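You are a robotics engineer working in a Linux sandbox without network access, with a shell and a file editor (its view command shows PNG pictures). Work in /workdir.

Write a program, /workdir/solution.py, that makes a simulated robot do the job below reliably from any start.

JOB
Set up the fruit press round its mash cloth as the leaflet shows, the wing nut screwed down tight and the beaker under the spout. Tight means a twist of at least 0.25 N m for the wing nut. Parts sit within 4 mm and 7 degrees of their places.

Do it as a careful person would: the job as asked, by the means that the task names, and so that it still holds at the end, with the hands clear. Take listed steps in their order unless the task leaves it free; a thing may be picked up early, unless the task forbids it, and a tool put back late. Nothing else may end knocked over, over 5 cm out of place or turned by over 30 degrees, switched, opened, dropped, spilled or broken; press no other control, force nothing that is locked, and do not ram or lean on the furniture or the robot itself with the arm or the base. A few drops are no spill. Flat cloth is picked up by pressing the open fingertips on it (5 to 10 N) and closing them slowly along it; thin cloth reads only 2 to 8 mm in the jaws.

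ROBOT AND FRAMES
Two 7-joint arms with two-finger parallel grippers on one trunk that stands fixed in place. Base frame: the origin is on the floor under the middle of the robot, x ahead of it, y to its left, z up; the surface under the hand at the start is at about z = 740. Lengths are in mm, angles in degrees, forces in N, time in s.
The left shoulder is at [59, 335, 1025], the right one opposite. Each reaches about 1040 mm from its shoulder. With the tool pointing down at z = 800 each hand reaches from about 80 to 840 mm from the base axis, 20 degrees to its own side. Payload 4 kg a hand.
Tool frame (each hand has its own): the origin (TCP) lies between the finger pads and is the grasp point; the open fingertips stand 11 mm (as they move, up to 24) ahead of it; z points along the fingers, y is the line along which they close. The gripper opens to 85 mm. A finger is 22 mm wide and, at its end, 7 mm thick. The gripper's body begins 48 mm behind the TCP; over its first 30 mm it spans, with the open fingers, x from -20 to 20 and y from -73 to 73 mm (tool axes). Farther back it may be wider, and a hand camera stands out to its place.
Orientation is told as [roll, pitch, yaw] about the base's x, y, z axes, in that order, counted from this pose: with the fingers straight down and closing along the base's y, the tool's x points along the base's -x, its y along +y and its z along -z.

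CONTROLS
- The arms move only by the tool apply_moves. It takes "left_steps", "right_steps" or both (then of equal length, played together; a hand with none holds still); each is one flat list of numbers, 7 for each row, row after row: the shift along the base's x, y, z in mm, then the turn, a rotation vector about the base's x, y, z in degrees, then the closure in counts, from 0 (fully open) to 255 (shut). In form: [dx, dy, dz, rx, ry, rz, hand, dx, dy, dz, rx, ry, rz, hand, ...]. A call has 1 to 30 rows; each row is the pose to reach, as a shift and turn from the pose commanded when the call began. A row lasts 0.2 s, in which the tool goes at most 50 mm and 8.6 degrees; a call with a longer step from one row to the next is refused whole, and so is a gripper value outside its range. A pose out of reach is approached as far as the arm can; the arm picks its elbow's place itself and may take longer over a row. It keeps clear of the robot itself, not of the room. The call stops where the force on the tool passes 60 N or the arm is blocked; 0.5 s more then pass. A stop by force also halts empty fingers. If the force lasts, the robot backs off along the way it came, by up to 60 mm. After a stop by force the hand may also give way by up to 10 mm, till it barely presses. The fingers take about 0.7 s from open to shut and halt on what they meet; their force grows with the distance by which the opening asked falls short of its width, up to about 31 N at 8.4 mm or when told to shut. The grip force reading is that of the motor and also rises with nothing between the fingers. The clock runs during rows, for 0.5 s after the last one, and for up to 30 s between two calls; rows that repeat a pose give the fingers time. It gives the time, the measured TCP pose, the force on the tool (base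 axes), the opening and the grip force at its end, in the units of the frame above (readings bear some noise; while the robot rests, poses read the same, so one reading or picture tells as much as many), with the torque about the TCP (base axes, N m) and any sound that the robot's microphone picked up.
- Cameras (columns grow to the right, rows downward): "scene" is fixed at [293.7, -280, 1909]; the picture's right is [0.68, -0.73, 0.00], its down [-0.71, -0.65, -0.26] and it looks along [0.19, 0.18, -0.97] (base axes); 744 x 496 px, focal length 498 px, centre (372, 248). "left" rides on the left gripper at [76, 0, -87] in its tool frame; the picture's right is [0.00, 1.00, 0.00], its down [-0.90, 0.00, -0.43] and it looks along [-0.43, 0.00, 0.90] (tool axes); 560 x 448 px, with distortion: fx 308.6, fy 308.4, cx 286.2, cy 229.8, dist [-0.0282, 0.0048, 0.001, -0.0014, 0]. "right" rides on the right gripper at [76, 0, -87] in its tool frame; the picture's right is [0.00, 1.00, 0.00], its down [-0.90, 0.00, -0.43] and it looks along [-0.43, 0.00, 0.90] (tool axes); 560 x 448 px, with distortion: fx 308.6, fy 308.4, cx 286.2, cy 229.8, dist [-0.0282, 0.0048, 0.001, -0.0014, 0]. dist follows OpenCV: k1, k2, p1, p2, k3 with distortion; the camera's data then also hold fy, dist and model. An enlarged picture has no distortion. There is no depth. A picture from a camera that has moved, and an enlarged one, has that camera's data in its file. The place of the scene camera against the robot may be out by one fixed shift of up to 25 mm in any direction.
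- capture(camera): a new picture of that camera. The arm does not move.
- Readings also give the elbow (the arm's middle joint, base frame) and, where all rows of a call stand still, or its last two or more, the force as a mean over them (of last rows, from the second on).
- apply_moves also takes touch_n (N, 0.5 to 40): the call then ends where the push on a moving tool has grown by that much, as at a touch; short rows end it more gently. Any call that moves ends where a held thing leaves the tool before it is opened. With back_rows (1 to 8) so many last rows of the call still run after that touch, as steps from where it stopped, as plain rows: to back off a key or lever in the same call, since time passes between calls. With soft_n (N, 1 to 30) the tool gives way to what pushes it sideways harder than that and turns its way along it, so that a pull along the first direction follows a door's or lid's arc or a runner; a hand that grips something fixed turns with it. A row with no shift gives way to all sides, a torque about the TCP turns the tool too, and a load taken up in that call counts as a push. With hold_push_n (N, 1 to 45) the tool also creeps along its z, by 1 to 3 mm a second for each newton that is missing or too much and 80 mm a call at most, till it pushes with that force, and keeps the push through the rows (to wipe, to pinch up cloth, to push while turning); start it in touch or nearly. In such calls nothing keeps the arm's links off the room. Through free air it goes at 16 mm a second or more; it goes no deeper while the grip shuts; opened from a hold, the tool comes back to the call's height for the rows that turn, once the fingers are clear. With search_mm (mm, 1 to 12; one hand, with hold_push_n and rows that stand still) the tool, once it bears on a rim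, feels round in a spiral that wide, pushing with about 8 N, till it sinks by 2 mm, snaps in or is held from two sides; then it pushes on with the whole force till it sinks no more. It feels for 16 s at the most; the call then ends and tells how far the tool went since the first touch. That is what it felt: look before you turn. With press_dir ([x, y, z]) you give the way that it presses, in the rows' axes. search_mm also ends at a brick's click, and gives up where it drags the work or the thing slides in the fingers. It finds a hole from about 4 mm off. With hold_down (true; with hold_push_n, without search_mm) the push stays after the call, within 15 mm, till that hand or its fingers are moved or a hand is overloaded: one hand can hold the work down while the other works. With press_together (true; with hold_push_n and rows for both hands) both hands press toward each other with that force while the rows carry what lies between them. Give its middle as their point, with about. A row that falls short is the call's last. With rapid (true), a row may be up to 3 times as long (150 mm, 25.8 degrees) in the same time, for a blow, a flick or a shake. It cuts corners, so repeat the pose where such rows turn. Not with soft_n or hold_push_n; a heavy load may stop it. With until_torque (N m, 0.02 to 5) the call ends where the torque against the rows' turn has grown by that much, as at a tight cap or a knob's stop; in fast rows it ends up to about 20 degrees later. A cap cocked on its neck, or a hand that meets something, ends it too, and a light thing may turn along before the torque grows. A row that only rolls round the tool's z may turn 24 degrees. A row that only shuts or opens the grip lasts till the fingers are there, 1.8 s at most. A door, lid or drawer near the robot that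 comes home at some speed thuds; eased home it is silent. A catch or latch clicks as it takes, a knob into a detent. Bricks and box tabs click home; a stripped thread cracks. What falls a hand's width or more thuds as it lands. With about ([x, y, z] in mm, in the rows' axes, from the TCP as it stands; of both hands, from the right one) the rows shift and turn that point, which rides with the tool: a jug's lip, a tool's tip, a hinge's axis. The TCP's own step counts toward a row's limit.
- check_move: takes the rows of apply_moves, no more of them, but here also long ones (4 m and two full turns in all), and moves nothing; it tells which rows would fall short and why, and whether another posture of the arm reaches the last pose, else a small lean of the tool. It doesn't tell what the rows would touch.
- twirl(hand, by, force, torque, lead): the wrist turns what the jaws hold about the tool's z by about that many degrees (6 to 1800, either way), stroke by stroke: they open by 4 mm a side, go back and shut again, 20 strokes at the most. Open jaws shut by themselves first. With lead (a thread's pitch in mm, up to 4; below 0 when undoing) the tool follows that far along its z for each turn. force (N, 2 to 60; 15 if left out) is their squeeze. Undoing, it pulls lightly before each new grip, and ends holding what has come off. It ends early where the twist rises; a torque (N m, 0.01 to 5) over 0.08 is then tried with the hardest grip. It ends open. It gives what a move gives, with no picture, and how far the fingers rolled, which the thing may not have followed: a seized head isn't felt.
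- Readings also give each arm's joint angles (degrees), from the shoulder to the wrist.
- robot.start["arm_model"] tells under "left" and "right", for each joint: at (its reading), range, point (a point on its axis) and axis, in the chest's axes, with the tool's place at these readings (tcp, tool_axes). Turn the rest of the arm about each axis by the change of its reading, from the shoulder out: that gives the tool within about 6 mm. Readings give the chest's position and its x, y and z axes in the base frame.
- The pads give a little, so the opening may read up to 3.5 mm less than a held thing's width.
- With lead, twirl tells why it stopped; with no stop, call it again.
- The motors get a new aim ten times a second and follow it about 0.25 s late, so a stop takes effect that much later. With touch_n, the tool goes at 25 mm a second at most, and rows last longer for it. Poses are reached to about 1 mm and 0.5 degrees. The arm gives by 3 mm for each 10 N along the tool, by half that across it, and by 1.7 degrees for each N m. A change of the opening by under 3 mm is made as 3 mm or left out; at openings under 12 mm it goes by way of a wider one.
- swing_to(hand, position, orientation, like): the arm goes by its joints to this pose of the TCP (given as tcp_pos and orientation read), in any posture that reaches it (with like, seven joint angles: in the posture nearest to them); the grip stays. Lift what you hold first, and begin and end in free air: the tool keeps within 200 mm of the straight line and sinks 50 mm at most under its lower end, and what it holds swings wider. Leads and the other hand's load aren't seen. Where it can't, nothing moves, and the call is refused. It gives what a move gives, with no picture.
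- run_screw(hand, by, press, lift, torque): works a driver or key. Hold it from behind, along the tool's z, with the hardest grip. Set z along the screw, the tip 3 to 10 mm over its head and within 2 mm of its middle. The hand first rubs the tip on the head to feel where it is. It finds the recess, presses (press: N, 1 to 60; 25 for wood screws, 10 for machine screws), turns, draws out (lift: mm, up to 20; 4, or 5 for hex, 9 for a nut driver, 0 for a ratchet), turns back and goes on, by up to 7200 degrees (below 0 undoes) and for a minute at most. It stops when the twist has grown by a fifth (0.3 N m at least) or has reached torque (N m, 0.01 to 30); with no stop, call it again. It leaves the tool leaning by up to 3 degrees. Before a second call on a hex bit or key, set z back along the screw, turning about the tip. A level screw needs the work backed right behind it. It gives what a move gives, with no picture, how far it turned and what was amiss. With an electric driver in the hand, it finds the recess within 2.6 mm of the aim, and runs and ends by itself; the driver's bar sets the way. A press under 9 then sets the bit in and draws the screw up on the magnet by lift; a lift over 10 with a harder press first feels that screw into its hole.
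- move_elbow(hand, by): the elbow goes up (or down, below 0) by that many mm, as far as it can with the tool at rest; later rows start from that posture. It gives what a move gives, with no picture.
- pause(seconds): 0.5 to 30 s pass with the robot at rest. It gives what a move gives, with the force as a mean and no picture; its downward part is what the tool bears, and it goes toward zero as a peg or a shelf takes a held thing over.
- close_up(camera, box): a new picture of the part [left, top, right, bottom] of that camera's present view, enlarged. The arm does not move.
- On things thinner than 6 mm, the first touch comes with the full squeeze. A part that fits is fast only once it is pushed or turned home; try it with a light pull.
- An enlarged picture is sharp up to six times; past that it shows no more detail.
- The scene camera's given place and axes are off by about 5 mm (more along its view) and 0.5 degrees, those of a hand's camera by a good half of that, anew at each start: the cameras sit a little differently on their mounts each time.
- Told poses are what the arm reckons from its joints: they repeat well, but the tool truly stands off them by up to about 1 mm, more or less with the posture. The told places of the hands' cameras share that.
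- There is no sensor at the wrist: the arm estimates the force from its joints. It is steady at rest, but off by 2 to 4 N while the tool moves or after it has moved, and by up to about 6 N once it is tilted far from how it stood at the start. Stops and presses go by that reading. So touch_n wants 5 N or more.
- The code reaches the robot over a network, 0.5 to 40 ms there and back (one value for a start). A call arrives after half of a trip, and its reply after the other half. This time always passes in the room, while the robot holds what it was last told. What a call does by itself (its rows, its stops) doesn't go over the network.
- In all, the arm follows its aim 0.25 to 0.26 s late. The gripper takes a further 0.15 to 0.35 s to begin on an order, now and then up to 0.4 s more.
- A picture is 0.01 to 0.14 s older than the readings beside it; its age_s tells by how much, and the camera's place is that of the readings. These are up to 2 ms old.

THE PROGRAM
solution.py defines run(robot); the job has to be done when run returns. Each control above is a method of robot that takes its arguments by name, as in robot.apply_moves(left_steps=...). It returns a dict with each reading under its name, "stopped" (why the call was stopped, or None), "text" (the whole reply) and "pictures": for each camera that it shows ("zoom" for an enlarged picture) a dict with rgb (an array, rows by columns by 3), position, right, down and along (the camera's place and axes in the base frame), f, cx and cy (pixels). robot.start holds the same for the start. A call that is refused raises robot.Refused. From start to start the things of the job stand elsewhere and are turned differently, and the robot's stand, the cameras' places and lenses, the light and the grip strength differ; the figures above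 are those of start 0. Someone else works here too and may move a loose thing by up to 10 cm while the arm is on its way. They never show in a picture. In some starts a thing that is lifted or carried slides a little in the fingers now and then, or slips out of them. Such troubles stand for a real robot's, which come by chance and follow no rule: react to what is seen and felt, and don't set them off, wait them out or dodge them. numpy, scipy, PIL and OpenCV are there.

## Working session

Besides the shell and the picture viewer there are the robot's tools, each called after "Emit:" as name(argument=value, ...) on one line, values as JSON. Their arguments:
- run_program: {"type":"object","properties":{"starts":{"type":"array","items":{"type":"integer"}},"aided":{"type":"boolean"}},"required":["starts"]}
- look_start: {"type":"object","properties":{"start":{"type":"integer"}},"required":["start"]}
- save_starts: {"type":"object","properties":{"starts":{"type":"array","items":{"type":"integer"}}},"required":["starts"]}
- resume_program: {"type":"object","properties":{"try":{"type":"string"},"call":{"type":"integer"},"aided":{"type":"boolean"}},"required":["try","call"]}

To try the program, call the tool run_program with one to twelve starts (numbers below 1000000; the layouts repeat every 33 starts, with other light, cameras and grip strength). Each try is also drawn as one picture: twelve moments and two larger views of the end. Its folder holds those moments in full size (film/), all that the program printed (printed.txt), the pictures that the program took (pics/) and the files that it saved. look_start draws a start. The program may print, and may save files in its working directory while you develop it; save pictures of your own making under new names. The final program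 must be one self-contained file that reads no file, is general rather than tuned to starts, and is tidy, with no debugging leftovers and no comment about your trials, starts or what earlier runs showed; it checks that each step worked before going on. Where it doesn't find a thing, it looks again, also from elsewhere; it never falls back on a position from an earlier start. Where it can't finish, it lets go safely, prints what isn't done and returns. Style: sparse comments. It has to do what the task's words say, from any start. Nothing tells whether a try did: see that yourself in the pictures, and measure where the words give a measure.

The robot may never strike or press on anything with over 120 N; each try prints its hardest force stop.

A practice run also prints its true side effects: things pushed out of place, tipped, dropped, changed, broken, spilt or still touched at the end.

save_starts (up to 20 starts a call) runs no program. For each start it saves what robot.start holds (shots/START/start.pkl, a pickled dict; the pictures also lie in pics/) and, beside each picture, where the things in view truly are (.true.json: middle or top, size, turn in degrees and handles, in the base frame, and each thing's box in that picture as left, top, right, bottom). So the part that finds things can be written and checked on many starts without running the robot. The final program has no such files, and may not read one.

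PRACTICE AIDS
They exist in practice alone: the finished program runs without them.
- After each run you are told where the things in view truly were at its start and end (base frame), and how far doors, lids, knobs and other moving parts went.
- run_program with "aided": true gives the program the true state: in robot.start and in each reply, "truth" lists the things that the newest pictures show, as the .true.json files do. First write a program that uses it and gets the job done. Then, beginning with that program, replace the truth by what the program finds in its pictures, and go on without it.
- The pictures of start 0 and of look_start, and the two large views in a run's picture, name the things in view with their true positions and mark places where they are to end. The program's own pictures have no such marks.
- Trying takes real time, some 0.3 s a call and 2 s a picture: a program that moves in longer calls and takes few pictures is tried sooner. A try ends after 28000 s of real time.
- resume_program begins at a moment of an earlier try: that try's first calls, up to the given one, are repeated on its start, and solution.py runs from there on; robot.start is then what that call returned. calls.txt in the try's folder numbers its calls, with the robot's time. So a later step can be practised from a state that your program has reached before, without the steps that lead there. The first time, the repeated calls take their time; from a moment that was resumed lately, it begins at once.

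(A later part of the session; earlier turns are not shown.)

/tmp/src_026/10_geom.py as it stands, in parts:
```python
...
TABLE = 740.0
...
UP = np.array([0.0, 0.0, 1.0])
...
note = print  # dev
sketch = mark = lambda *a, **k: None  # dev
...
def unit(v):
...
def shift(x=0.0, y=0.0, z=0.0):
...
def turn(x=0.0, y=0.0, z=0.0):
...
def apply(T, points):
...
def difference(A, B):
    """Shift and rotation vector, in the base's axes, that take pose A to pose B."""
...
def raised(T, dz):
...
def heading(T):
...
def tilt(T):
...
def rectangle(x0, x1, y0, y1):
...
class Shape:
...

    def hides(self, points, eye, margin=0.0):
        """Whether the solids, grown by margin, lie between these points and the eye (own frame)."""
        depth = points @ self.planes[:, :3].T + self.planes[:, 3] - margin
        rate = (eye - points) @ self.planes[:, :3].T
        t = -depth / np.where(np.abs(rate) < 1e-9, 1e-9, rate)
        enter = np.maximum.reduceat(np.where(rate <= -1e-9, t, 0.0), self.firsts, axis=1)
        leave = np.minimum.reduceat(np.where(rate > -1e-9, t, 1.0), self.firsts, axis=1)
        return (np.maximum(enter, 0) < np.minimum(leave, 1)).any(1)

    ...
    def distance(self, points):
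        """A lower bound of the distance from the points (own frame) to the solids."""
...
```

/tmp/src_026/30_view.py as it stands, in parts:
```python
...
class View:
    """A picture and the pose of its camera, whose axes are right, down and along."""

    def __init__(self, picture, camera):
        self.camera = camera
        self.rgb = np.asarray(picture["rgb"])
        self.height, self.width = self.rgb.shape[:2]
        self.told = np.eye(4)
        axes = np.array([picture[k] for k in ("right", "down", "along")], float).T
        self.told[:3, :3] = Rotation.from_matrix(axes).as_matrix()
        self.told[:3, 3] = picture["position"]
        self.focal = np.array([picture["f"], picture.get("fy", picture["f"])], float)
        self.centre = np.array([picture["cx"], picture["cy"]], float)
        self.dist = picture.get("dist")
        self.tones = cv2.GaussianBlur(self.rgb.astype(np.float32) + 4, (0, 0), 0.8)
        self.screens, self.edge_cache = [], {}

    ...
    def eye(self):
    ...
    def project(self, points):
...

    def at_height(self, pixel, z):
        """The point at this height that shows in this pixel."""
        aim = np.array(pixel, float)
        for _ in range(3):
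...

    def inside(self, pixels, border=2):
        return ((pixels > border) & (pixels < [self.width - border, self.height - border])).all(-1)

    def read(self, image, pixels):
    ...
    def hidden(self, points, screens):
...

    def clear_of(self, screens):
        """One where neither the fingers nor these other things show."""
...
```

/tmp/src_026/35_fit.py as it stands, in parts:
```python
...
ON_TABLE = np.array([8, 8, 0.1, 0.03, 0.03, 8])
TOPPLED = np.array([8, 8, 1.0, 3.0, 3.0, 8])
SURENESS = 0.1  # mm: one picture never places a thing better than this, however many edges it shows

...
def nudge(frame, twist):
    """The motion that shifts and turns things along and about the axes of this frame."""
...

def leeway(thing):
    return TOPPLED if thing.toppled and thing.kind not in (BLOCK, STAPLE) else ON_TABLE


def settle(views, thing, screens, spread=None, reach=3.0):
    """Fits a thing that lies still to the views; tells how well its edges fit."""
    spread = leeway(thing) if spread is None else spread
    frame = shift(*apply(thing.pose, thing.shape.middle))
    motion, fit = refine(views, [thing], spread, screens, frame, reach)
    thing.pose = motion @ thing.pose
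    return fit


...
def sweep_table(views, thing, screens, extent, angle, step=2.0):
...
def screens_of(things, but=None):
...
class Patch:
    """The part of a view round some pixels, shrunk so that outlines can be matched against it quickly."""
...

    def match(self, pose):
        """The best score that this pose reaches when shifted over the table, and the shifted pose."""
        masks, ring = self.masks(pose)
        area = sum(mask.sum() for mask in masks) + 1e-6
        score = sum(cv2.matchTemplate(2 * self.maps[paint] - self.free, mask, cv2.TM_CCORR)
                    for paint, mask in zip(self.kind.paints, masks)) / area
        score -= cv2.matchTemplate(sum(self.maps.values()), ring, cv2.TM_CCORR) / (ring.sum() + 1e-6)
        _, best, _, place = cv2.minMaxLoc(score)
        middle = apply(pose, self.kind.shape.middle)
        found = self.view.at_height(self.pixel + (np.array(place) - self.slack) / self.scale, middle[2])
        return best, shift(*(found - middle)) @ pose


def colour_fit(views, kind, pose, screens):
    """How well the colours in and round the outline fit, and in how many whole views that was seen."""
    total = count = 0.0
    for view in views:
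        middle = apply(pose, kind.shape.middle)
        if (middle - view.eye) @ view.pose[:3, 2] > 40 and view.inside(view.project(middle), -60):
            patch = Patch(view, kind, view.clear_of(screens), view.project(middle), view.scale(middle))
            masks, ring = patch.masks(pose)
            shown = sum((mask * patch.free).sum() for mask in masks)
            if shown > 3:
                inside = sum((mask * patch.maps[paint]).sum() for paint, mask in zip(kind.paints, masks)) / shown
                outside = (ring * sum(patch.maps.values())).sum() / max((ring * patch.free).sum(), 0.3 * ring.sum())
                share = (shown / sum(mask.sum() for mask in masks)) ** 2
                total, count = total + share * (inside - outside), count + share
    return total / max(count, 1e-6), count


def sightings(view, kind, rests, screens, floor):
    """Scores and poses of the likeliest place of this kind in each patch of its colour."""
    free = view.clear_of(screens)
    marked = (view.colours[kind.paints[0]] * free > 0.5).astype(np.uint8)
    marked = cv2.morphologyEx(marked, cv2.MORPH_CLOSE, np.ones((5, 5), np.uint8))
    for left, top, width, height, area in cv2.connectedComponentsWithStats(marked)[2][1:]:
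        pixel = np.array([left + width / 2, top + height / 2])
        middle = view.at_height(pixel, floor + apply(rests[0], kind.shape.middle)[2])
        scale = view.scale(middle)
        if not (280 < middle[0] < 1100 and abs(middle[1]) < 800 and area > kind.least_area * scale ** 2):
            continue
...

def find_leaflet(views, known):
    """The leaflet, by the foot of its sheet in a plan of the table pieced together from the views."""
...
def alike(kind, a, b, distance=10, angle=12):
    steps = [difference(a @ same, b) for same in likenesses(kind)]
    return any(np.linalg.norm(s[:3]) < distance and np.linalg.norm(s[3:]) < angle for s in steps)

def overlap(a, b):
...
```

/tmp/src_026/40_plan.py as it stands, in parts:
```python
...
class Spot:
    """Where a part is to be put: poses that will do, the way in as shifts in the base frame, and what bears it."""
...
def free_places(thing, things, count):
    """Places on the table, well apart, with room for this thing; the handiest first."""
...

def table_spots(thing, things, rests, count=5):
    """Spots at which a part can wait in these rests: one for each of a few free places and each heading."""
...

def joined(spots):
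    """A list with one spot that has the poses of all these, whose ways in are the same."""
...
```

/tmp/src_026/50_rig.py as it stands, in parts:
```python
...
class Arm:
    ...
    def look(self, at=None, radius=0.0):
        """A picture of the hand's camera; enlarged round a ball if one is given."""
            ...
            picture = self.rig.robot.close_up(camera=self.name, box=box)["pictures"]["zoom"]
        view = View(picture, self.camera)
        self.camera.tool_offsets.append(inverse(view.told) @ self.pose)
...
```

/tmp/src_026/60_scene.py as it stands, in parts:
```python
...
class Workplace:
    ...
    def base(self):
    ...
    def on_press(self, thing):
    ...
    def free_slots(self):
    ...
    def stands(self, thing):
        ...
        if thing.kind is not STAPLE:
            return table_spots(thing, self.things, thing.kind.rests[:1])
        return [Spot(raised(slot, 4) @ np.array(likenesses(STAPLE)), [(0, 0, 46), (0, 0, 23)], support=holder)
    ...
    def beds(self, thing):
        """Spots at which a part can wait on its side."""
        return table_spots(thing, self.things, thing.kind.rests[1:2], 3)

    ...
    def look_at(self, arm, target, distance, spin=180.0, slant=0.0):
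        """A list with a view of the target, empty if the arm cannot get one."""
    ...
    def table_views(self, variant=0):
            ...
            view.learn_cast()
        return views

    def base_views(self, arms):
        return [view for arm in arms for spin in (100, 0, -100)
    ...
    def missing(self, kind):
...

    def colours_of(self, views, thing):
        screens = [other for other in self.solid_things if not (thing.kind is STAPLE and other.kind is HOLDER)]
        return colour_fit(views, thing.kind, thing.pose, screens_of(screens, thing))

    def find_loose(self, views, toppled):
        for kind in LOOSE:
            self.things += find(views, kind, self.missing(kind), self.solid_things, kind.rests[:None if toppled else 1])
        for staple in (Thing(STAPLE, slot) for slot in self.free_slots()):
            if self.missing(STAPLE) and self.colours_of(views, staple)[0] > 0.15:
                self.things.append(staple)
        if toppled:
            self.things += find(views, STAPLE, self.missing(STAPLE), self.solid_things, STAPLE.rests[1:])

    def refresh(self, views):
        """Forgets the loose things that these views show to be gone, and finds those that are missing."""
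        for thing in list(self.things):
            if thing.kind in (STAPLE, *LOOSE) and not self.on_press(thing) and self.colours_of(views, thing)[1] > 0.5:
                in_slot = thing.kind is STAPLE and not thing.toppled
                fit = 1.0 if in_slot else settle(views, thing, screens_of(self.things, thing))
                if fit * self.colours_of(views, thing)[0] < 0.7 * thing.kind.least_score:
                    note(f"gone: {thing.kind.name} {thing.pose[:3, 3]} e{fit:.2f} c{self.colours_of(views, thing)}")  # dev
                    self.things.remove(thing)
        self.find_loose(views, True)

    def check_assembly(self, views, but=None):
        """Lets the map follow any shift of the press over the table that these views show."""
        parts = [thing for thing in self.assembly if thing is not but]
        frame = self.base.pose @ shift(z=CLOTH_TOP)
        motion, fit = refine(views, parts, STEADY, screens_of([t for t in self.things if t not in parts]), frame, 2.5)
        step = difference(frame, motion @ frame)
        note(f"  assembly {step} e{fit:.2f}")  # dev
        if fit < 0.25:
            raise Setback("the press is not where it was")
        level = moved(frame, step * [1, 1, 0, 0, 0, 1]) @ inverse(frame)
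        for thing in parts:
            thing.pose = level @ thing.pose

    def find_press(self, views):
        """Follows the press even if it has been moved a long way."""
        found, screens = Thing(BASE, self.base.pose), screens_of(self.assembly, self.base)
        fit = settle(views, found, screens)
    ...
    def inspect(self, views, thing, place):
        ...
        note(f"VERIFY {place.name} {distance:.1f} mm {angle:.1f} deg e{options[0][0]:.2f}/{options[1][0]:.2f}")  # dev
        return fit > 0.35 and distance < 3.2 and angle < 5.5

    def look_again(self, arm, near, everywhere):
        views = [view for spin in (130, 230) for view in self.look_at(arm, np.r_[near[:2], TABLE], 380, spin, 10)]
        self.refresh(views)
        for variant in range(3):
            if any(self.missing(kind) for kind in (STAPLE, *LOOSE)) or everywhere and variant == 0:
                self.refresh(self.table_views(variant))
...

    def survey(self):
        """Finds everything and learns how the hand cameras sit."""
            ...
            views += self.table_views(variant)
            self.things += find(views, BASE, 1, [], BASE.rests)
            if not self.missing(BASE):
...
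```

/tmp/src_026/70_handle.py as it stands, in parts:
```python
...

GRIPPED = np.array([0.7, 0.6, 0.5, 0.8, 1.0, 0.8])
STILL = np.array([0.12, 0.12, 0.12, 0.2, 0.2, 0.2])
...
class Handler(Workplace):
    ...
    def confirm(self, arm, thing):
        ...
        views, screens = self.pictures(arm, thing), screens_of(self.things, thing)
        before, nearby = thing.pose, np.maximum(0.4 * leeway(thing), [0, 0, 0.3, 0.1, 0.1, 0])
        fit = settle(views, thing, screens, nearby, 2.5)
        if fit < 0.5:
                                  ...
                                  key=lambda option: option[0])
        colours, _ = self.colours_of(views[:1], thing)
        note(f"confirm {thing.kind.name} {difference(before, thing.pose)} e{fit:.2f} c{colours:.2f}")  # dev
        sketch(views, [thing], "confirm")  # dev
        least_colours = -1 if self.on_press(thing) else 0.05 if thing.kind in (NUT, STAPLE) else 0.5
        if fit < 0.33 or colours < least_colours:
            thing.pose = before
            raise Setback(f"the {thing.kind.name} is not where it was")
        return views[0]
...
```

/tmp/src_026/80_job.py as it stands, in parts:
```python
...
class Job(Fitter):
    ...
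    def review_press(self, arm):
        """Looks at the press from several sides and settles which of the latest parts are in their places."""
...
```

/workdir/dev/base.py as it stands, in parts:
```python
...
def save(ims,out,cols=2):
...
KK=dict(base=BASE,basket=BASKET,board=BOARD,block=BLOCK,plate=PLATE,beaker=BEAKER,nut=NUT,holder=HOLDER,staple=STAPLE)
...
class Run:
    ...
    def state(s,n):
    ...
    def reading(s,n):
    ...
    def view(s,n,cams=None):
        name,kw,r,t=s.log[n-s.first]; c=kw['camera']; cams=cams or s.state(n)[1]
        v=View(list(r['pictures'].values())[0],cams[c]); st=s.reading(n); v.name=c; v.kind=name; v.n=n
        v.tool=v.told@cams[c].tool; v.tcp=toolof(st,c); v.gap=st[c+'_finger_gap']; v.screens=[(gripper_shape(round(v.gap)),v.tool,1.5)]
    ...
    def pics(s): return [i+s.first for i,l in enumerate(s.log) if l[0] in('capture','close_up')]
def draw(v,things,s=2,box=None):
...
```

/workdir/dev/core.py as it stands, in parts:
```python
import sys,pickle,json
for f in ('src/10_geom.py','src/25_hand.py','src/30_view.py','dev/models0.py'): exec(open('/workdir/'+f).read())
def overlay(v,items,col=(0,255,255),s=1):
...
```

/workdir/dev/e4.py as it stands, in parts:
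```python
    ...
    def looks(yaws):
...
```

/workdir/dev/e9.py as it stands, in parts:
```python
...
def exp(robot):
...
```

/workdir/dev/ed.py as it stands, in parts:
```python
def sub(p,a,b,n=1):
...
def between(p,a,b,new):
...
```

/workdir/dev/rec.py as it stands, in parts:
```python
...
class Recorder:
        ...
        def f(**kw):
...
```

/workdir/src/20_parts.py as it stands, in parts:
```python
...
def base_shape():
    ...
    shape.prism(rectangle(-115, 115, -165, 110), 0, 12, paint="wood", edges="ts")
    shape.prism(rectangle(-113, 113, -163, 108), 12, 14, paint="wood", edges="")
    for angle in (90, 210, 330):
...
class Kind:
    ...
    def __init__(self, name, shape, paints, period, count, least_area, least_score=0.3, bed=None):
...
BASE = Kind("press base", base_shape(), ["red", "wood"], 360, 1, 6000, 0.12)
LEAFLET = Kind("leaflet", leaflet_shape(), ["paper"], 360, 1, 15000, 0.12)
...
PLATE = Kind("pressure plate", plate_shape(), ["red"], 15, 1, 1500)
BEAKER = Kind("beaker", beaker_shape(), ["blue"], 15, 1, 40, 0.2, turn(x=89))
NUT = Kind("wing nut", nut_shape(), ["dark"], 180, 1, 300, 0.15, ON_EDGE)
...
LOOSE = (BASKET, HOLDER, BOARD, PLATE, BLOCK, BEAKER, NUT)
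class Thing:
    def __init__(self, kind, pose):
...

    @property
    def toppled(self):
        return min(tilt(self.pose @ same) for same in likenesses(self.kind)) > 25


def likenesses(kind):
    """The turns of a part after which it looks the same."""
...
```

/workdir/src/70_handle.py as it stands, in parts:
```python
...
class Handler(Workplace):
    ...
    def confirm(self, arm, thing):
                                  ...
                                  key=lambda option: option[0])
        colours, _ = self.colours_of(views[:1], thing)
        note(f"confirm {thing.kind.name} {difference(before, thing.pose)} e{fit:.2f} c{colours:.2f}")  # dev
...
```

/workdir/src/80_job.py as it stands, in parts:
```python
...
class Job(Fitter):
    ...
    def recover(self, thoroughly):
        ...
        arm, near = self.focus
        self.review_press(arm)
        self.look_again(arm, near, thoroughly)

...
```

```bash
cd /workdir && cat > /tmp/ed1.py <<'E'
exec(open('/workdir/dev/ed.py').read())
sub('10_geom.py','''    def hides(self, points, eye, margin=0.0):''','''    def resting(self, pose):
        """The pose, turned like this one, in which the shape stands over the origin and touches z = 0."""
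        return shift(*-apply(pose, self.middle)[:2], -apply(pose, self.corners)[:, 2].min()) @ pose

    def hides(self, points, eye, margin=0.0):''')
between('30_view.py','    def clear_of(',None,'''    def clear_of(self, screens, paints=None):
        """One where neither the fingers nor these things show; with paints, only what looks like those counts."""
        free = np.ones((self.height, self.width), np.uint8)
        for shape, pose, _ in sorted(screens, key=lambda screen: screen[1][2, 3]):
            self.paint(shape, pose, free, [int(bool(paints) and paint not in (*paints, "paper", "cloth"))
                                           for paint in shape.paints])
        for shape, pose, _ in self.screens:
            self.paint(shape, pose, free, [0] * len(shape.parts))
        return cv2.erode(free, np.ones((5, 5), np.uint8)).astype(np.float32)

    def blobs(self, paint, free):
        """Middle, longer side and area, in pixels, of each patch of this paint."""
        marked = (self.colours[paint] * free > 0.5).astype(np.uint8)
        marked = cv2.morphologyEx(marked, cv2.MORPH_CLOSE, np.ones((5, 5), np.uint8))
        return [(np.array([left + width / 2, top + height / 2]), max(width, height), area)
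                for left, top, width, height, area in cv2.connectedComponentsWithStats(marked)[2][1:] if area > 10]


''')
between('30_view.py','    def at_height(','    def inside(','''    def ray(self, pixel):
        """The direction in which this pixel looks."""
        aim = np.array(pixel, float)
        for _ in range(3):
            ray = self.pose[:3, :3] @ np.r_[(aim - self.centre) / self.focal, 1]
            aim += pixel - self.project(self.eye + 100 * ray)
        return unit(ray)

    def at_height(self, pixel, z):
        """The point at this height that shows in this pixel."""
        ray = self.ray(pixel)
        return self.eye + ray * (z - self.eye[2]) / min(ray[2], -1e-3)

''')
sub('35_fit.py','''TOPPLED = np.array([8, 8, 1.0, 3.0, 3.0, 8])
''','''ANYHOW = np.array([8, 8, 8, 10, 10, 10])
''')
between('35_fit.py','def leeway(','    frame = shift(*apply(thing.pose','''def settle(views, thing, screens, spread=ON_TABLE, reach=3.0):
    """Fits a thing that lies still to the views; tells how well its edges fit."""
''')
between('35_fit.py','    def match(self, pose):','def find_leaflet(','''    def match(self, pose):
        """The best score that this pose reaches when shifted, and the pixel at which its middle then shows."""
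        masks, ring = self.masks(pose)
        area = sum(mask.sum() for mask in masks) + 1e-6
        score = sum(cv2.matchTemplate(2 * self.maps[paint] - self.free, mask, cv2.TM_CCORR)
                    for paint, mask in zip(self.kind.paints, masks)) / area
        score -= cv2.matchTemplate(sum(self.maps.values()), ring, cv2.TM_CCORR) / (ring.sum() + 1e-6)
        _, best, _, place = cv2.minMaxLoc(score)
        return best, self.pixel + (np.array(place) - self.slack) / self.scale

    def best_upright(self, middle, yaws):
        """Score, heading and middle of the best match of an upright thing near this middle."""
        score, pixel, yaw = max(((*self.match(centred(self.kind, middle, turn(z=yaw))), yaw) for yaw in yaws),
                                key=lambda found: found[0])
        return score, yaw, self.view.at_height(pixel, middle[2])


def centred(kind, middle, orientation):
    return shift(*middle) @ orientation @ shift(*-kind.shape.middle)


def colour_fit(views, kind, pose, screens):
    """How well the colours in and round the outline fit, and in how many whole views that was seen."""
    middle, total, count = apply(pose, kind.shape.middle), 0.0, 0.0
    painted = np.concatenate([s for s, paint in zip(kind.shape.solids, kind.shape.paints) if paint in kind.paints])
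    painted = apply(pose, 0.8 * painted + 0.2 * painted.mean(0))
    for view in views:
        if (middle - view.eye) @ view.pose[:3, 2] > 40 and view.inside(view.project(middle), -60):
            in_front = [screen for screen in screens if view.hidden(painted, [screen]).mean() > 0.15]
            free = view.clear_of(in_front) * view.clear_of(screens, kind.paints)
            patch = Patch(view, kind, free, view.project(middle), view.scale(middle))
            masks, ring = patch.masks(pose)
            shown = sum((mask * patch.free).sum() for mask in masks)
            if shown > 3:
                inside = sum((mask * patch.maps[paint]).sum() for paint, mask in zip(kind.paints, masks)) / shown
                outside = (ring * sum(patch.maps.values())).sum() / max((ring * patch.free).sum(), 0.3 * ring.sum())
                share = (shown / sum(mask.sum() for mask in masks)) ** 2
                total, count = total + share * (inside - outside), count + share
    return total / max(count, 1e-6), count


def within_bounds(point):
    return 280 < point[0] < 1100 and abs(point[1]) < 800 and TABLE - 15 < point[2] < TABLE + 260


def sightings(view, kind, screens):
    """Scores and poses of the likeliest upright place of this kind in each patch of its colour."""
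    free = view.clear_of(screens)
    for pixel, length, area in view.blobs(kind.paints[0], free):
        middle = view.at_height(pixel, TABLE + kind.shape.middle[2])
        scale = view.scale(middle)
        if within_bounds(middle) and area > kind.least_area * scale ** 2:
            size = kind.shape.radius * scale
            patch = Patch(view, kind, free, pixel, scale, max(length / 2 - 0.4 * size, 0.7 * size))
            score, yaw, middle = patch.best_upright(middle, range(0, kind.period, 15))
            if score > 0.15:
                score, yaw, middle = patch.best_upright(middle, range(yaw - 9, yaw + 10, 3))
                yield score, centred(kind, middle, turn(z=yaw))


def merit(views, thing, screens, edges):
    """A score for a find, from the fit of its edges and of its colours."""
    colours, shown = colour_fit(views, thing.kind, thing.pose, screens)
    note(f"  {thing.kind.name} {apply(thing.pose, thing.shape.middle).round()} {heading(thing.pose):.0f} t{tilt(thing.pose):.0f} e{edges:.2f} c{colours:.2f} n{shown:.1f}")  # dev
    return edges * colours * min(shown / 0.5, 1)


def find(views, kind, count, known):
    """Up to count things of this kind that stand on the table in these views, besides the known ones."""
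    found = []
    while len(found) < count:
        screens, scored = screens_of(known + found), []
        seen = [sighting for view in views for sighting in sightings(view, kind, screens)]
        for _, pose in sorted(seen, key=lambda sighting: -sighting[0])[:10 * count]:
            if not any(alike(kind, pose, other.pose) for _, other in scored):
                thing = Thing(kind, pose)
                if kind is NUT:
                    sweep_table(views, thing, screens, 14, 24)
                edges = settle(views, thing, screens, reach=2 if kind is NUT else 5)
                scored.append((merit(views, thing, screens, edges), thing))
        before = len(found)
        for score, thing in sorted(scored, key=lambda entry: -entry[0]):
            if score > kind.least_score and len(found) < count and not any(overlap(thing, t) for t in known + found):
                found.append(thing)
        if len(found) == before:
            break
    return found


def crossing(eyes, rays, guess):
    """The point nearest to these lines of sight; along lines that all run one way, the guess decides."""
    across = np.eye(3) - np.asarray(rays)[:, :, None] * np.asarray(rays)[:, None]
    pull = np.einsum("nij,nj->i", across, eyes)
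    return np.linalg.solve(across.sum(0) + 1e-3 * np.eye(3), pull + 1e-3 * np.asarray(guess))


def stray_points(views, kind, screens, near):
    """Points at which the kind's colour shows though no known thing accounts for it, the likeliest first."""
    seen = []
    for view in views:
        for pixel, _, area in view.blobs(kind.paints[0], view.clear_of(screens, kind.paints)):
            low = view.at_height(pixel, TABLE + 10)
            if 0.5 * kind.least_area < area / view.scale(low) ** 2 < 8 * kind.shape.radius ** 2:
                seen.append((view.eye, view.ray(pixel), low))
    eyes, rays, lows = np.reshape(seen, (-1, 3, 3)).transpose(1, 0, 2)
    pairs = [[i, j] for i, j in itertools.combinations(range(len(seen)), 2) if (eyes[i] != eyes[j]).any()]
    points = list(filter(within_bounds, [*lows, *(crossing(eyes[k], rays[k], lows[k[0]]) for k in pairs)]))

    def support(point):
        misses = np.linalg.norm(np.cross(point - eyes, rays), axis=1) / (0.3 * kind.shape.radius + 2)
        return np.exp(-misses ** 2).sum() - np.linalg.norm((point - near)[:2]) / 300 - (point[2] - TABLE) / 250

    apart = []
    for point in sorted(points, key=support, reverse=True):
        if all(np.linalg.norm((point - other)[:2]) > kind.shape.radius + 25 for other in apart):
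            apart.append(point)
    return apart


def orientations(kind):
    for slope in np.arange(0, 181, 22.5):
        count = max(1, round(16 * np.sin(np.radians(slope))))
        for yaw, spin in itertools.product(np.arange(count) * 360 / count, np.arange(0, kind.period, 22.5)):
            yield turn(z=yaw) @ turn(x=slope) @ turn(z=spin)


def stray_poses(views, kind, point, screens):
    """Poses near this point, turned any way, whose outlines suit the colours in the views."""
    patches = [Patch(view, kind, view.clear_of(screens, kind.paints), view.project(point), view.scale(point),
                     kind.shape.radius * view.scale(point)) for view in views]

    def placed(middle, orientation):
        scores, pixels = zip(*(patch.match(centred(kind, middle, orientation)) for patch in patches))
        eyes, rays = [view.eye for view in views], [view.ray(pixel) for view, pixel in zip(views, pixels)]
        middle = crossing(eyes, rays, middle)
        miss = np.linalg.norm(np.cross(middle - eyes, rays), axis=1).mean()
        return np.mean(scores) - miss / kind.shape.radius, middle, orientation

    starts = []
    for found in sorted((placed(point, T) for T in orientations(kind)), key=lambda found: -found[0]):
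        if len(starts) < 12 and not any(alike(kind, found[2], other[2], np.inf, 35) for other in starts):
            starts.append(found)
    for found in starts:
        for angle in (12, 8, 5, 3):
            steps = angle * np.r_[np.zeros((1, 3)), np.eye(3), -np.eye(3)]
            found = max((placed(found[1], turn(*step) @ found[2]) for step in steps), key=lambda found: found[0])
        yield centred(kind, *found[1:])


def level(thing):
    """Stands a thing squarely on the table if it is nearly so; tells whether it was."""
    pose = min((thing.pose @ same for same in likenesses(thing.kind)), key=tilt)
    flat = shift(*apply(pose, thing.shape.middle)[:2], TABLE) @ thing.shape.resting(turn(z=heading(pose)))
    if alike(thing.kind, pose, flat, 3, 5):
        thing.pose = flat
    return thing.pose is flat


def find_stray(views, kind, point, known):
    """A list with the thing of this kind that lies near this point, whichever way up; empty if there is none."""
    screens, scored = screens_of(known), []
    for pose in stray_poses(views, kind, point, screens):
        thing = Thing(kind, pose)
        settle(views, thing, screens, ANYHOW, 4)
        edges = settle(views, thing, screens, ON_TABLE if level(thing) else ANYHOW, 2)
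        sunk = TABLE - apply(thing.pose, thing.shape.corners)[:, 2].min()
        if sunk < 3 and (kind is STAPLE or not any(overlap(thing, other) for other in known)):
            thing.pose = raised(thing.pose, sunk * (sunk > -1.5))
            scored.append((edges * merit(views, thing, screens, edges), thing))
    score, thing = max(scored, key=lambda entry: entry[0], default=(0, None))
    return [thing] if score > 0.5 * kind.least_score else []


''')
sub('35_fit.py','''    steps = [difference(a @ same, b) for same in likenesses(kind)]
''','''    middle = shift(*kind.shape.middle)
    steps = [difference(a @ same @ middle, b @ middle) for same in likenesses(kind)]
''')
between('40_plan.py','def table_spots(','def joined(','''def table_spots(thing, things, orientation, count):
    """Spots at which a part can wait turned like this: one for each of a few free places and each heading."""
    poses = thing.shape.resting(orientation) @ np.array(likenesses(thing.kind))
    return [Spot(shift(*place, TABLE) @ turn(z=yaw) @ poses, [(0, 0, 40), (0, 0, 14)])
            for place in free_places(thing, things, count)
            for yaw in range(0, thing.kind.period if tilt(orientation) < 5 else 360, 30)]


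''')
sub('60_scene.py','table_spots(thing, self.things, thing.kind.rests[:1])','table_spots(thing, self.things, np.eye(4), 5)')
sub('60_scene.py','''        return table_spots(thing, self.things, thing.kind.rests[1:2], 3)''','''        return [] if thing.kind.bed is None else table_spots(thing, self.things, thing.kind.bed, 3)''')
between('60_scene.py','    def colours_of(','    def check_assembly(','''    def colours_of(self, views, thing):
        return colour_fit(views, thing.kind, thing.pose, screens_of(self.solid_things, thing))

    def fill_slots(self, views):
        for staple in (Thing(STAPLE, slot) for slot in self.free_slots()):
            if self.missing(STAPLE) and self.colours_of(views, staple)[0] > 0.15:
                self.things.append(staple)

    def forget_moved(self, views):
        """Forgets the loose things that these views show to be gone."""
        for thing in list(self.things):
            if thing.kind in (STAPLE, *LOOSE) and not thing.place and self.colours_of(views, thing)[1] > 0.5:
                fit = 1.0 if thing.kind is STAPLE else settle(views, thing, screens_of(self.things, thing))
                if fit * self.colours_of(views, thing)[0] < 0.7 * thing.kind.least_score:
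                    note(f"gone: {thing.kind.name} {thing.pose[:3, 3]} e{fit:.2f} c{self.colours_of(views, thing)}")  # dev
                    self.things.remove(thing)

    def seek(self, kind, views, near):
        """Looks closely at the likeliest places for a missing thing; tells whether it was found."""
        screens = screens_of(self.solid_things)
        for point in stray_points(views, kind, screens, near)[:3]:
            arm = max(self.rig.arms, key=lambda arm: arm.side * point[1] - 200 * arm.parked)
            close = [view for spin in (80, 180, 280)
                     for view in self.look_at(arm, point, 180 + 1.5 * kind.shape.radius, spin, 22)]
            points = [other for other in stray_points(close, kind, screens, point)
                      if np.linalg.norm((other - point)[:2]) < 90]
            note(f"SEEK {kind.name} at {point} in {len(close)} views: {points[:2]}")  # dev
            found = find_stray(close, kind, points[0], self.solid_things) if points else []
            sketch(close, found, "seek")  # dev
            if found:
                self.things += found
                note(f"FOUND {kind.name} {apply(found[0].pose, kind.shape.middle)} {heading(found[0].pose):.0f} t{tilt(found[0].pose):.0f}")  # dev
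                return True
        return False

    def refresh(self, views, near):
        """Brings the map of the loose things up to date; tells whether all of them are in it."""
        self.forget_moved(views)
        return all([all(self.seek(kind, views, near) for _ in range(self.missing(kind))) for kind in (*LOOSE, STAPLE)])

''')
between('60_scene.py','    def look_again(','    def survey(','''    def look_again(self, arm, near, views, everywhere):
        """Looks round the place where something went wrong and, if need be, over the whole table."""
        views += [view for spin in (110, 250) for view in self.look_at(arm, np.r_[near[:2], TABLE], 380, spin, 18)]
        complete = self.refresh(views, near) and not everywhere
        for variant in range(2):
            complete = complete or self.refresh(self.table_views(variant + everywhere), near)

    def find_rest(self, views):
        if self.missing(LEAFLET):
            self.things += find_leaflet(views, self.solid_things)
        for kind in LOOSE:
            self.things += find(views, kind, self.missing(kind), self.solid_things)
        self.fill_slots(views)

''')
sub('60_scene.py','find(views, BASE, 1, [], BASE.rests)','find(views, BASE, 1, [])')
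sub('60_scene.py','''        return fit > 0.35 and distance < 3.2 and angle < 5.5''','''        colours, shown = self.colours_of([view for view in views if view.dist is not None], thing)
        note(f"  colours {colours:.2f} {shown:.2f}")  # dev
        absent = thing.kind in (STAPLE, PLATE, BEAKER) and shown > 0.2 and colours < 0.2
        return fit > 0.4 and not absent and distance < 3.2 and angle < 5.5''')
sub('70_handle.py','before, nearby = thing.pose, np.maximum(0.4 * leeway(thing), [0, 0, 0.3, 0.1, 0.1, 0])','before = thing.pose')
sub('70_handle.py','screens, nearby, 2.5','screens, NEARBY, 2.5',0)
sub('70_handle.py','GRIPPED = np','NEARBY = np.array([3.0, 3.0, 0.3, 0.1, 0.1, 3.0])\nGRIPPED = np')
sub('70_handle.py','''        least_colours = -1 if self.on_press(thing) else 0.05 if thing.kind in (NUT, STAPLE) else 0.5
        if fit < 0.33 or colours < least_colours:
            thing.pose = before
''','''        if fit < 0.36 or shown > 0.3 and colours < (0.05 if thing.kind in (NUT, STAPLE) else 0.5):
            self.things.remove(thing)
''')
sub('70_handle.py','colours, _ = self.colours_of','colours, shown = self.colours_of')
sub('70_handle.py','c{colours:.2f}")','c{colours:.2f} n{shown:.2f}")')
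sub('80_job.py','''        self.refresh(views)

''','''        return views

''')
sub('80_job.py','''        self.review_press(arm)
        self.look_again(arm, near, thoroughly)''','''        self.look_again(arm, near, self.review_press(arm), thoroughly)''')
E
python /tmp/ed1.py; grep -n "rests\|leeway\|find_loose" src/*.py | cut -c1-140
cat > dev/t_stray.py <<'E'
# run:call:kind  -> general finder on the logged views after that call
exec(open('/workdir/dev/base.py').read())
ims=[]; verbose='-v' in sys.argv
for a in [a for a in sys.argv[1:] if a!='-v']:
    r,n0,name,*rest=a.split(':'); R=Run(r); n0=int(n0); K=KK[name]; LINES=[]; note=lambda *a: LINES.append(' '.join(map(str,a)))
    things,cams,arms=R.state(n0); load=[d['load'] for d in arms.values() if d['load'] is not None]
    known=[t for i,t in enumerate(things) if i not in load]
    ns=[n for n in R.pics() if n>n0 and R.log[n][0]=='capture'][:int(rest[0]) if rest else 5]; V=[R.view(n,cams) for n in ns]
    st=R.reading(n0); side=[s for s in arms if arms[s]['load'] is not None][0]; near=np.array(st[side+'_tcp_pos'])
    t0=time.time(); P=stray_points(V,K,screens_of(known),near); t1=time.time()
    print(a,'points',[p.round() for p in P[:3]],f'{t1-t0:.1f}s')
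    if not P: continue
    good=[v for v in V if v.inside(v.project(P[0]),25) and not v.hidden(P[0][None],screens_of(known)+v.screens)[0]][-3:]
    F=find_stray(good,K,P[0],known)
    tr={tuple(t['centre']):t['yaw'] for n in ns for t in R.log[n][2].get('truth',[]) if name in t['name'] and np.linalg.norm(t['centre']-P[0])<60}
    print('  ',len(good),'views',[(apply(f.pose,K.shape.middle).round(1),round(heading(f.pose)),round(tilt(f.pose),1)) for f in F],'truth',tr,f'{time.time()-t1:.0f}s')
    if verbose: print('\n'.join(LINES))
    for v in good:
        p=v.project(P[0]); h=int(1.6*K.shape.radius*v.scale(P[0]))+5; s=130/h
        im=draw(v,known+F,s); ims.append(cv2.getRectSubPix(im,(260,260),tuple(map(float,p*s))))
    del R
save(ims,'/tmp/a.png',6)
E
python dev/t_stray.py 027_start9:128:staple 027_start19:88:staple 027_start3:86:staple 027_start10:217:staple 027_start10:596:nut 027_start10:102:basket 027_start10:43:basket 027_start10:360:block
```

```text
027_start9:128:staple points [array([628., -55., 761.])] 0.2s
   3 views [(array([635.9, -60.6, 766.4]), -134, np.float64(113.4))] truth {(621.0, -46.0, 759.0): -141.0} 6s
027_start19:88:staple points [array([ 538., -148.,  769.])] 0.2s
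   3 views [(array([ 537.2, -147.8,  759. ]), 74, np.float64(0.0))] truth {(536.0, -148.0, 759.0): -107.0} 6s
027_start3:86:staple points [array([ 633., -150.,  767.])] 0.1s
   3 views [(array([ 630.9, -149.6,  764.1]), -152, np.float64(10.7))] truth {(636.0, -150.0, 759.0): -151.0} 6s
027_start10:217:staple points [array([ 619., -214.,  803.])] 0.1s
   3 views [(array([ 617.9, -217.5,  790.7]), -82, np.float64(12.5))] truth {(619.0, -215.0, 789.0): -84.0} 6s
027_start10:596:nut points [array([745., -35., 750.]), array([ 641., -237.,  755.]), array([ 735., -114.,  873.])] 0.2s
   3 views [] truth {} 8s
027_start10:102:basket points [array([657., 231., 763.]), array([576., -70., 899.]), array([ 421., -163.,  750.])] 0.1s
   3 views [(array([658.3, 222.6, 771.1]), 150, np.float64(90.2))] truth {(658.0, 223.0, 771.0): -156.0} 20s
027_start10:43:basket points [array([674., 251., 750.]), array([568., 128., 926.]), array([726., 721., 750.])] 0.1s
   3 views [(array([670.5, 252.3, 771.1]), 105, np.float64(90.2))] truth {(671.0, 252.0, 771.0): 46.0} 19s
027_start10:360:block points [array([ 564., -344.,  747.]), array([608., -29., 899.]), array([442., -26., 842.])] 0.1s
   3 views [(array([ 563.7, -343.4,  747.4]), -61, np.float64(89.2))] truth {(564.0, -344.0, 747.0): 119.0} 8s
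```

View /tmp/a.png

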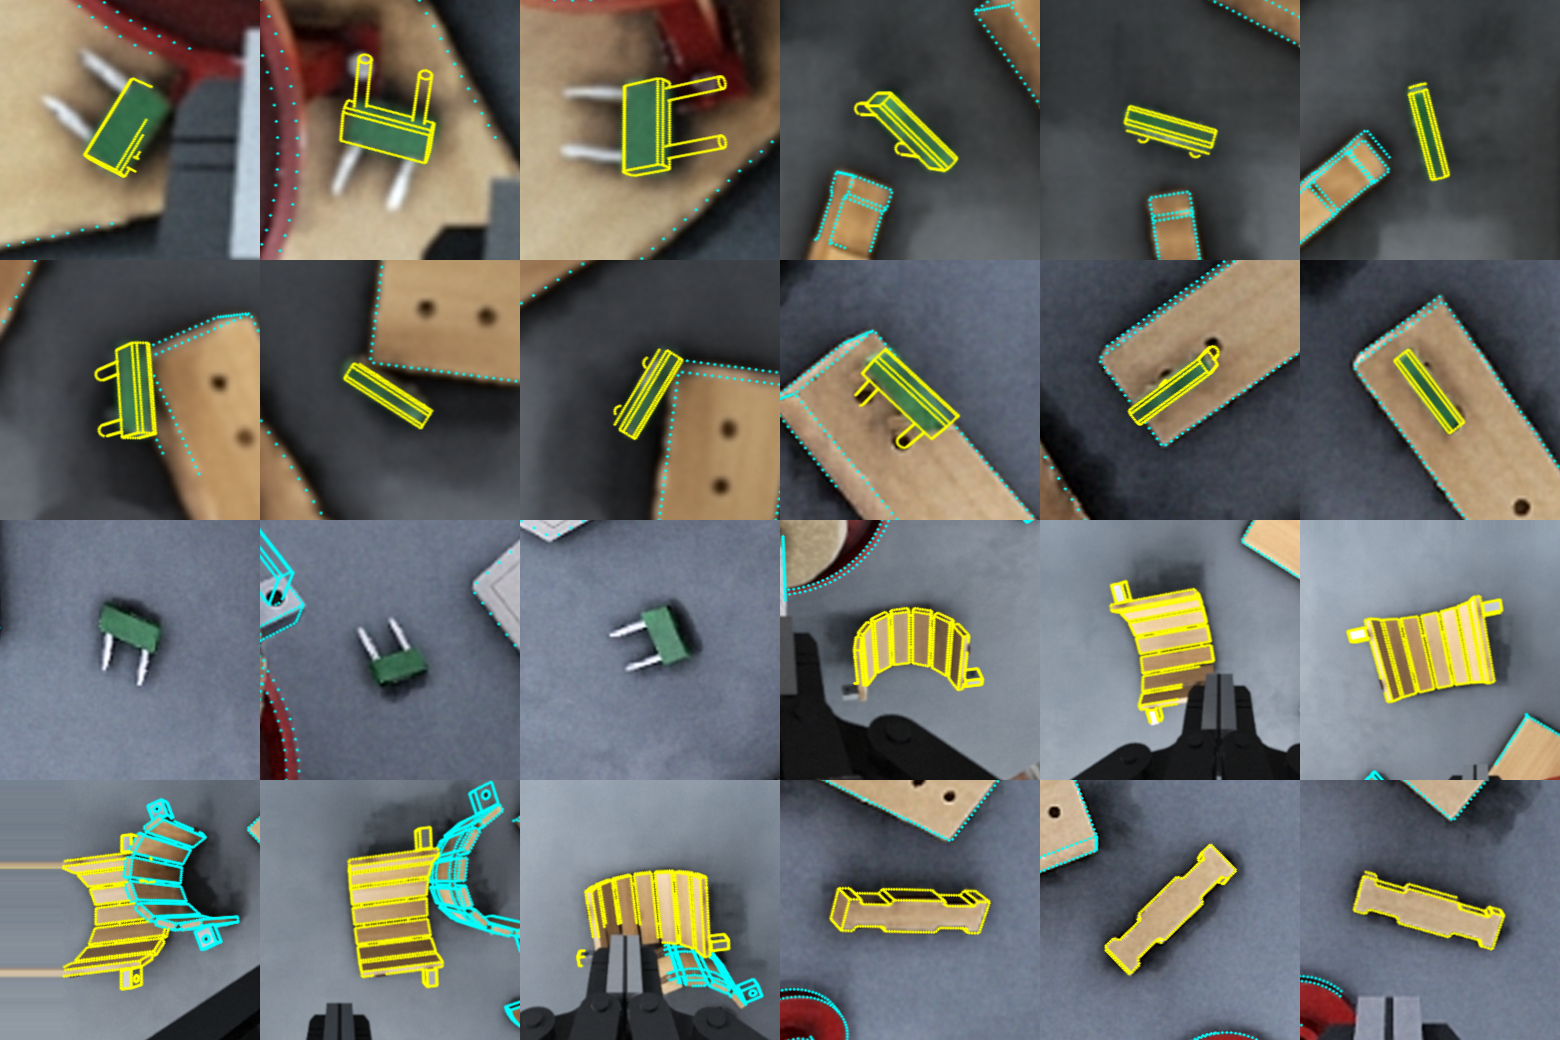

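```bash
cd /workdir && python dev/t_stray.py -v 027_start9:128:staple 027_start3:86:staple 027_start10:102:basket
```

```text
027_start9:128:staple points [array([628., -55., 761.])] 0.2s
   3 views [(array([635.9, -60.6, 766.4]), -134, np.float64(113.4))] truth {(621.0, -46.0, 759.0): -141.0} 6s
  staple [622. -54. 756.] 82 t95 e0.28 c0.00 n0.0
  staple [631. -51. 768.] -50 t95 e0.34 c0.73 n3.0
  staple [637. -55. 761.] -101 t95 e0.30 c0.00 n0.0
  staple [623. -65. 758.] -4 t92 e0.34 c0.00 n0.0
  staple [631. -51. 760.] -166 t109 e0.26 c0.00 n0.0
  staple [620. -60. 769.] -99 t63 e0.29 c0.66 n3.0
  staple [629. -68. 770.] 12 t98 e0.36 c0.84 n2.8
  staple [628. -39. 759.] 3 t97 e0.51 c0.00 n0.0
  staple [630. -46. 769.] -137 t154 e0.35 c0.00 n0.0
  staple [636. -61. 766.] -134 t113 e0.48 c0.80 n2.9
027_start3:86:staple points [array([ 633., -150.,  767.])] 0.1s
   3 views [(array([ 630.9, -149.6,  764.1]), -152, np.float64(10.7))] truth {(636.0, -150.0, 759.0): -151.0} 6s
  staple [ 635. -150.  785.] -151 t171 e0.55 c0.75 n3.0
  staple [ 642. -146.  781.] -153 t143 e0.43 c0.72 n3.0
  staple [ 631. -150.  764.] -152 t11 e0.59 c0.77 n3.0
  staple [ 636. -148.  763.] 30 t14 e0.53 c0.76 n3.0
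  staple [ 637. -145.  782.] 41 t77 e0.39 c0.66 n3.0
  staple [ 627. -153.  771.] -146 t48 e0.53 c0.72 n3.0
  staple [ 626. -151.  784.] 35 t135 e0.36 c0.67 n3.0
  staple [ 641. -142.  774.] -164 t118 e0.33 c0.67 n3.0
  staple [ 628. -154.  783.] 29 t144 e0.46 c0.70 n3.0
  staple [ 631. -146.  796.] 28 t162 e0.38 c0.59 n3.0
  staple [ 641. -149.  773.] 27 t72 e0.29 c0.71 n3.0
  staple [ 638. -151.  790.] -148 t159 e0.45 c0.67 n3.0
027_start10:102:basket points [array([657., 231., 763.]), array([576., -70., 899.]), array([ 421., -163.,  750.])] 0.1s
   3 views [(array([658.3, 222.6, 771.1]), 150, np.float64(90.2))] truth {(658.0, 223.0, 771.0): -156.0} 21s
  basket half [658. 223. 771.] 121 t90 e0.70 c0.94 n2.8
  basket half [658. 223. 771.] 150 t90 e0.79 c0.94 n2.8
  basket half [650. 232. 776.] 130 t91 e0.54 c0.85 n2.8
  basket half [650. 232. 776.] 130 t89 e0.54 c0.85 n2.7
  basket half [668. 213. 776.] -53 t92 e0.61 c0.82 n2.8
  basket half [671. 209. 778.] -52 t88 e0.26 c0.79 n2.8
```

```bash
cd /workdir && cat > /tmp/ed2.py <<'E'
exec(open('/workdir/dev/ed.py').read())
sub('20_parts.py','rectangle(-113, 113, -163, 108), 12, 14','rectangle(-113, 113, -163, 108), 0, 14')
between('35_fit.py','def level(thing):','def find_leaflet(','''def gap_under(thing, known):
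    points = apply(thing.pose, thing.shape.points)
    gaps = [other.shape.distance(apply(inverse(other.pose), points)).min() for other in known]
    return min(points[:, 2].min() - TABLE, *gaps)


def squared(thing, known):
    """A copy of a thing with its steepest axis upright, let down on what is under it."""
    axis = thing.pose[:3, np.abs(thing.pose[2, :3]).argmax()]
    righting = np.degrees(np.arccos(min(abs(axis[2]), 1))) * unit(np.cross(axis * np.sign(axis[2]), UP))
    copy = Thing(thing.kind, nudge(shift(*thing.middle), [0, 0, 0, *righting]) @ thing.pose)
    copy.pose = raised(copy.pose, -np.clip(gap_under(copy, known), -8, 8))
    return copy


def find_stray(views, kind, point, known, likely):
    """A list with the thing of this kind that lies near this point, any way up or in one of the likely poses."""
    screens, whole = screens_of(known), [view for view in views if not view.enlarged]
    options = [(Thing(kind, pose), ON_TABLE, 1.2) for pose in likely]
    for pose in stray_poses(whole, kind, point, screens):
        thing = Thing(kind, pose)
        settle(views, thing, screens, ANYHOW, 0.06 * kind.shape.radius + 0.5)
        options += [option for option in ((thing, ANYHOW, 1.0), (squared(thing, known), ON_TABLE, 1.2))
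                    if -5 < gap_under(option[0], known) < 4]
    best, found = 0.5 * kind.least_score, []
    for thing, spread, favour in options:
        edges = settle(views, thing, screens, spread, 2)
        score = favour * edges * merit(whole, thing, screens, edges)
        if score > best and (kind is STAPLE or not any(overlap(thing, other) for other in known)):
            best, found = score, [thing]
    return found


''')
sub('20_parts.py','''    @property
    def toppled(self):''','''    @property
    def middle(self):
        return apply(self.pose, self.shape.middle)

    @property
    def toppled(self):''')
sub('35_fit.py','apply(thing.pose, thing.shape.middle)','thing.middle',0)
sub('30_view.py','''    def __init__(self, picture, camera):
        self.camera = camera
''','''    def __init__(self, picture, camera, enlarged=False):
        self.camera, self.enlarged = camera, enlarged
''')
sub('50_rig.py','View(picture, self.camera)','View(picture, self.camera, at is not None)')
sub('60_scene.py','''        return colour_fit(views, thing.kind, thing.pose, screens_of(self.solid_things, thing))''','''        whole = [view for view in views if not view.enlarged]
        return colour_fit(whole, thing.kind, thing.pose, screens_of(self.solid_things, thing))''')
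sub('60_scene.py','self.colours_of([view for view in views if view.dist is not None], thing)','self.colours_of(views, thing)')
sub('70_handle.py','self.colours_of(views[:1], thing)','self.colours_of(views, thing)')
between('60_scene.py','            close = [view for spin in (80','            sketch(close','''            close = []
            for spin in (80, 180, 280):
                for view in self.look_at(arm, point, 180 + 1.5 * kind.shape.radius, spin, 25):
                    close += [view, arm.look(point, 45)] if kind is STAPLE else [view]
            whole = [view for view in close if not view.enlarged]
            points = [other for other in stray_points(whole, kind, screens, point)
                      if np.linalg.norm((other - point)[:2]) < 90]
            note(f"SEEK {kind.name} at {point} in {len(close)} views: {points[:2]}")  # dev
            likely = self.free_slots() if kind is STAPLE else []
            found = find_stray(close, kind, points[0], self.solid_things, likely) if points else []
''')
sub('60_scene.py','apply(found[0].pose, kind.shape.middle)','found[0].middle')
sub('/workdir/dev/t_stray.py','find_stray(good,K,P[0],known)','find_stray(good,K,P[0],known,[])')
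sub('/workdir/dev/base.py',"v=View(list(r['pictures'].values())[0],cams[c]); st=s.reading(n)","v=View(list(r['pictures'].values())[0],cams[c],name=='close_up'); st=s.reading(n)")
E
python /tmp/ed2.py; python dev/t_stray.py -v 027_start9:128:staple;  python dev/t_stray.py 027_start19:88:staple 027_start3:86:staple 027_start10:217:staple 027_start10:102:basket 027_start10:360:block 027_start10:300:block 027_start10:535:plate 027_start10:168:staple
```

```text
027_start9:128:staple points [array([628., -55., 761.])] 0.2s
   3 views [(array([635.7, -62.9, 762.5]), -138, np.float64(90.0))] truth {(621.0, -46.0, 759.0): -141.0} 8s
  staple [623. -56. 766.] -156 t90 e0.25 c0.61 n2.9
  staple [631. -51. 768.] -50 t95 e0.34 c0.73 n3.0
  staple [630. -51. 769.] 141 t90 e0.31 c0.52 n3.0
  staple [639. -53. 768.] -126 t90 e0.24 c0.60 n2.9
  staple [625. -66. 768.] 3 t101 e0.24 c0.85 n3.0
  staple [624. -67. 769.] 9 t90 e0.21 c0.64 n3.0
  staple [619. -62. 773.] -89 t71 e0.25 c0.69 n3.0
  staple [619. -60. 769.] -65 t90 e0.19 c0.63 n3.0
  staple [627. -67. 769.] 59 t90 e0.21 c0.54 n3.0
  staple [629. -43. 768.] -0 t90 e0.25 c0.56 n3.0
  staple [629. -48. 771.] -141 t180 e0.33 c0.00 n0.0
  staple [617. -52. 766.] -142 t90 e0.19 c0.56 n3.0
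  staple [636. -61. 767.] -134 t115 e0.46 c0.79 n2.9
  staple [636. -63. 762.] -138 t90 e0.57 c0.75 n2.8
027_start19:88:staple points [array([ 538., -148.,  769.])] 0.2s
   3 views [(array([ 537.2, -147.8,  759. ]), 74, np.float64(0.0))] truth {(536.0, -148.0, 759.0): -107.0} 7s
027_start3:86:staple points [array([ 633., -150.,  767.])] 0.2s
   3 views [(array([ 633.7, -149.8,  760.8]), -151, np.float64(0.0))] truth {(636.0, -150.0, 759.0): -151.0} 6s
027_start10:217:staple points [array([ 619., -214.,  803.])] 0.1s
   3 views [(array([ 618.7, -214.5,  789.2]), 95, np.float64(0.0))] truth {(619.0, -215.0, 789.0): -84.0} 6s
027_start10:102:basket points [array([657., 231., 763.]), array([576., -70., 899.]), array([ 421., -163.,  750.])] 0.1s
   3 views [(array([658.2, 222.7, 770.8]), 135, np.float64(90.0))] truth {(658.0, 223.0, 771.0): -156.0} 20s
027_start10:360:block points [array([ 564., -344.,  747.]), array([608., -29., 899.]), array([442., -26., 842.])] 0.2s
   3 views [(array([ 563.8, -343.1,  747. ]), -61, np.float64(90.0))] truth {(564.0, -344.0, 747.0): 119.0} 9s
027_start10:300:block points [array([ 458., -196.,  753.]), array([591., -69., 888.]), array([503., -19., 955.])] 0.2s
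   3 views [(array([ 456.7, -196.1,  750. ]), -98, np.float64(0.0))] truth {(457.0, -196.0, 750.0): -98.0} 11s
027_start10:535:plate points [array([ 501., -257.,  743.]), array([537., -35., 786.]), array([ 548., -141.,  924.])] 0.1s
   3 views [(array([ 500.3, -256.5,  750. ]), 168, np.float64(0.0))] truth {(501.0, -257.0, 750.0): 93.0} 4s
027_start10:168:staple points [array([ 618., -221.,  779.])] 0.1s
   3 views [(array([ 617. , -211.7,  785.4]), 69, np.float64(74.9))] truth {(619.0, -222.0, 767.0): -85.0, (622.0, -254.0, 755.0): -84.0} 6s
```

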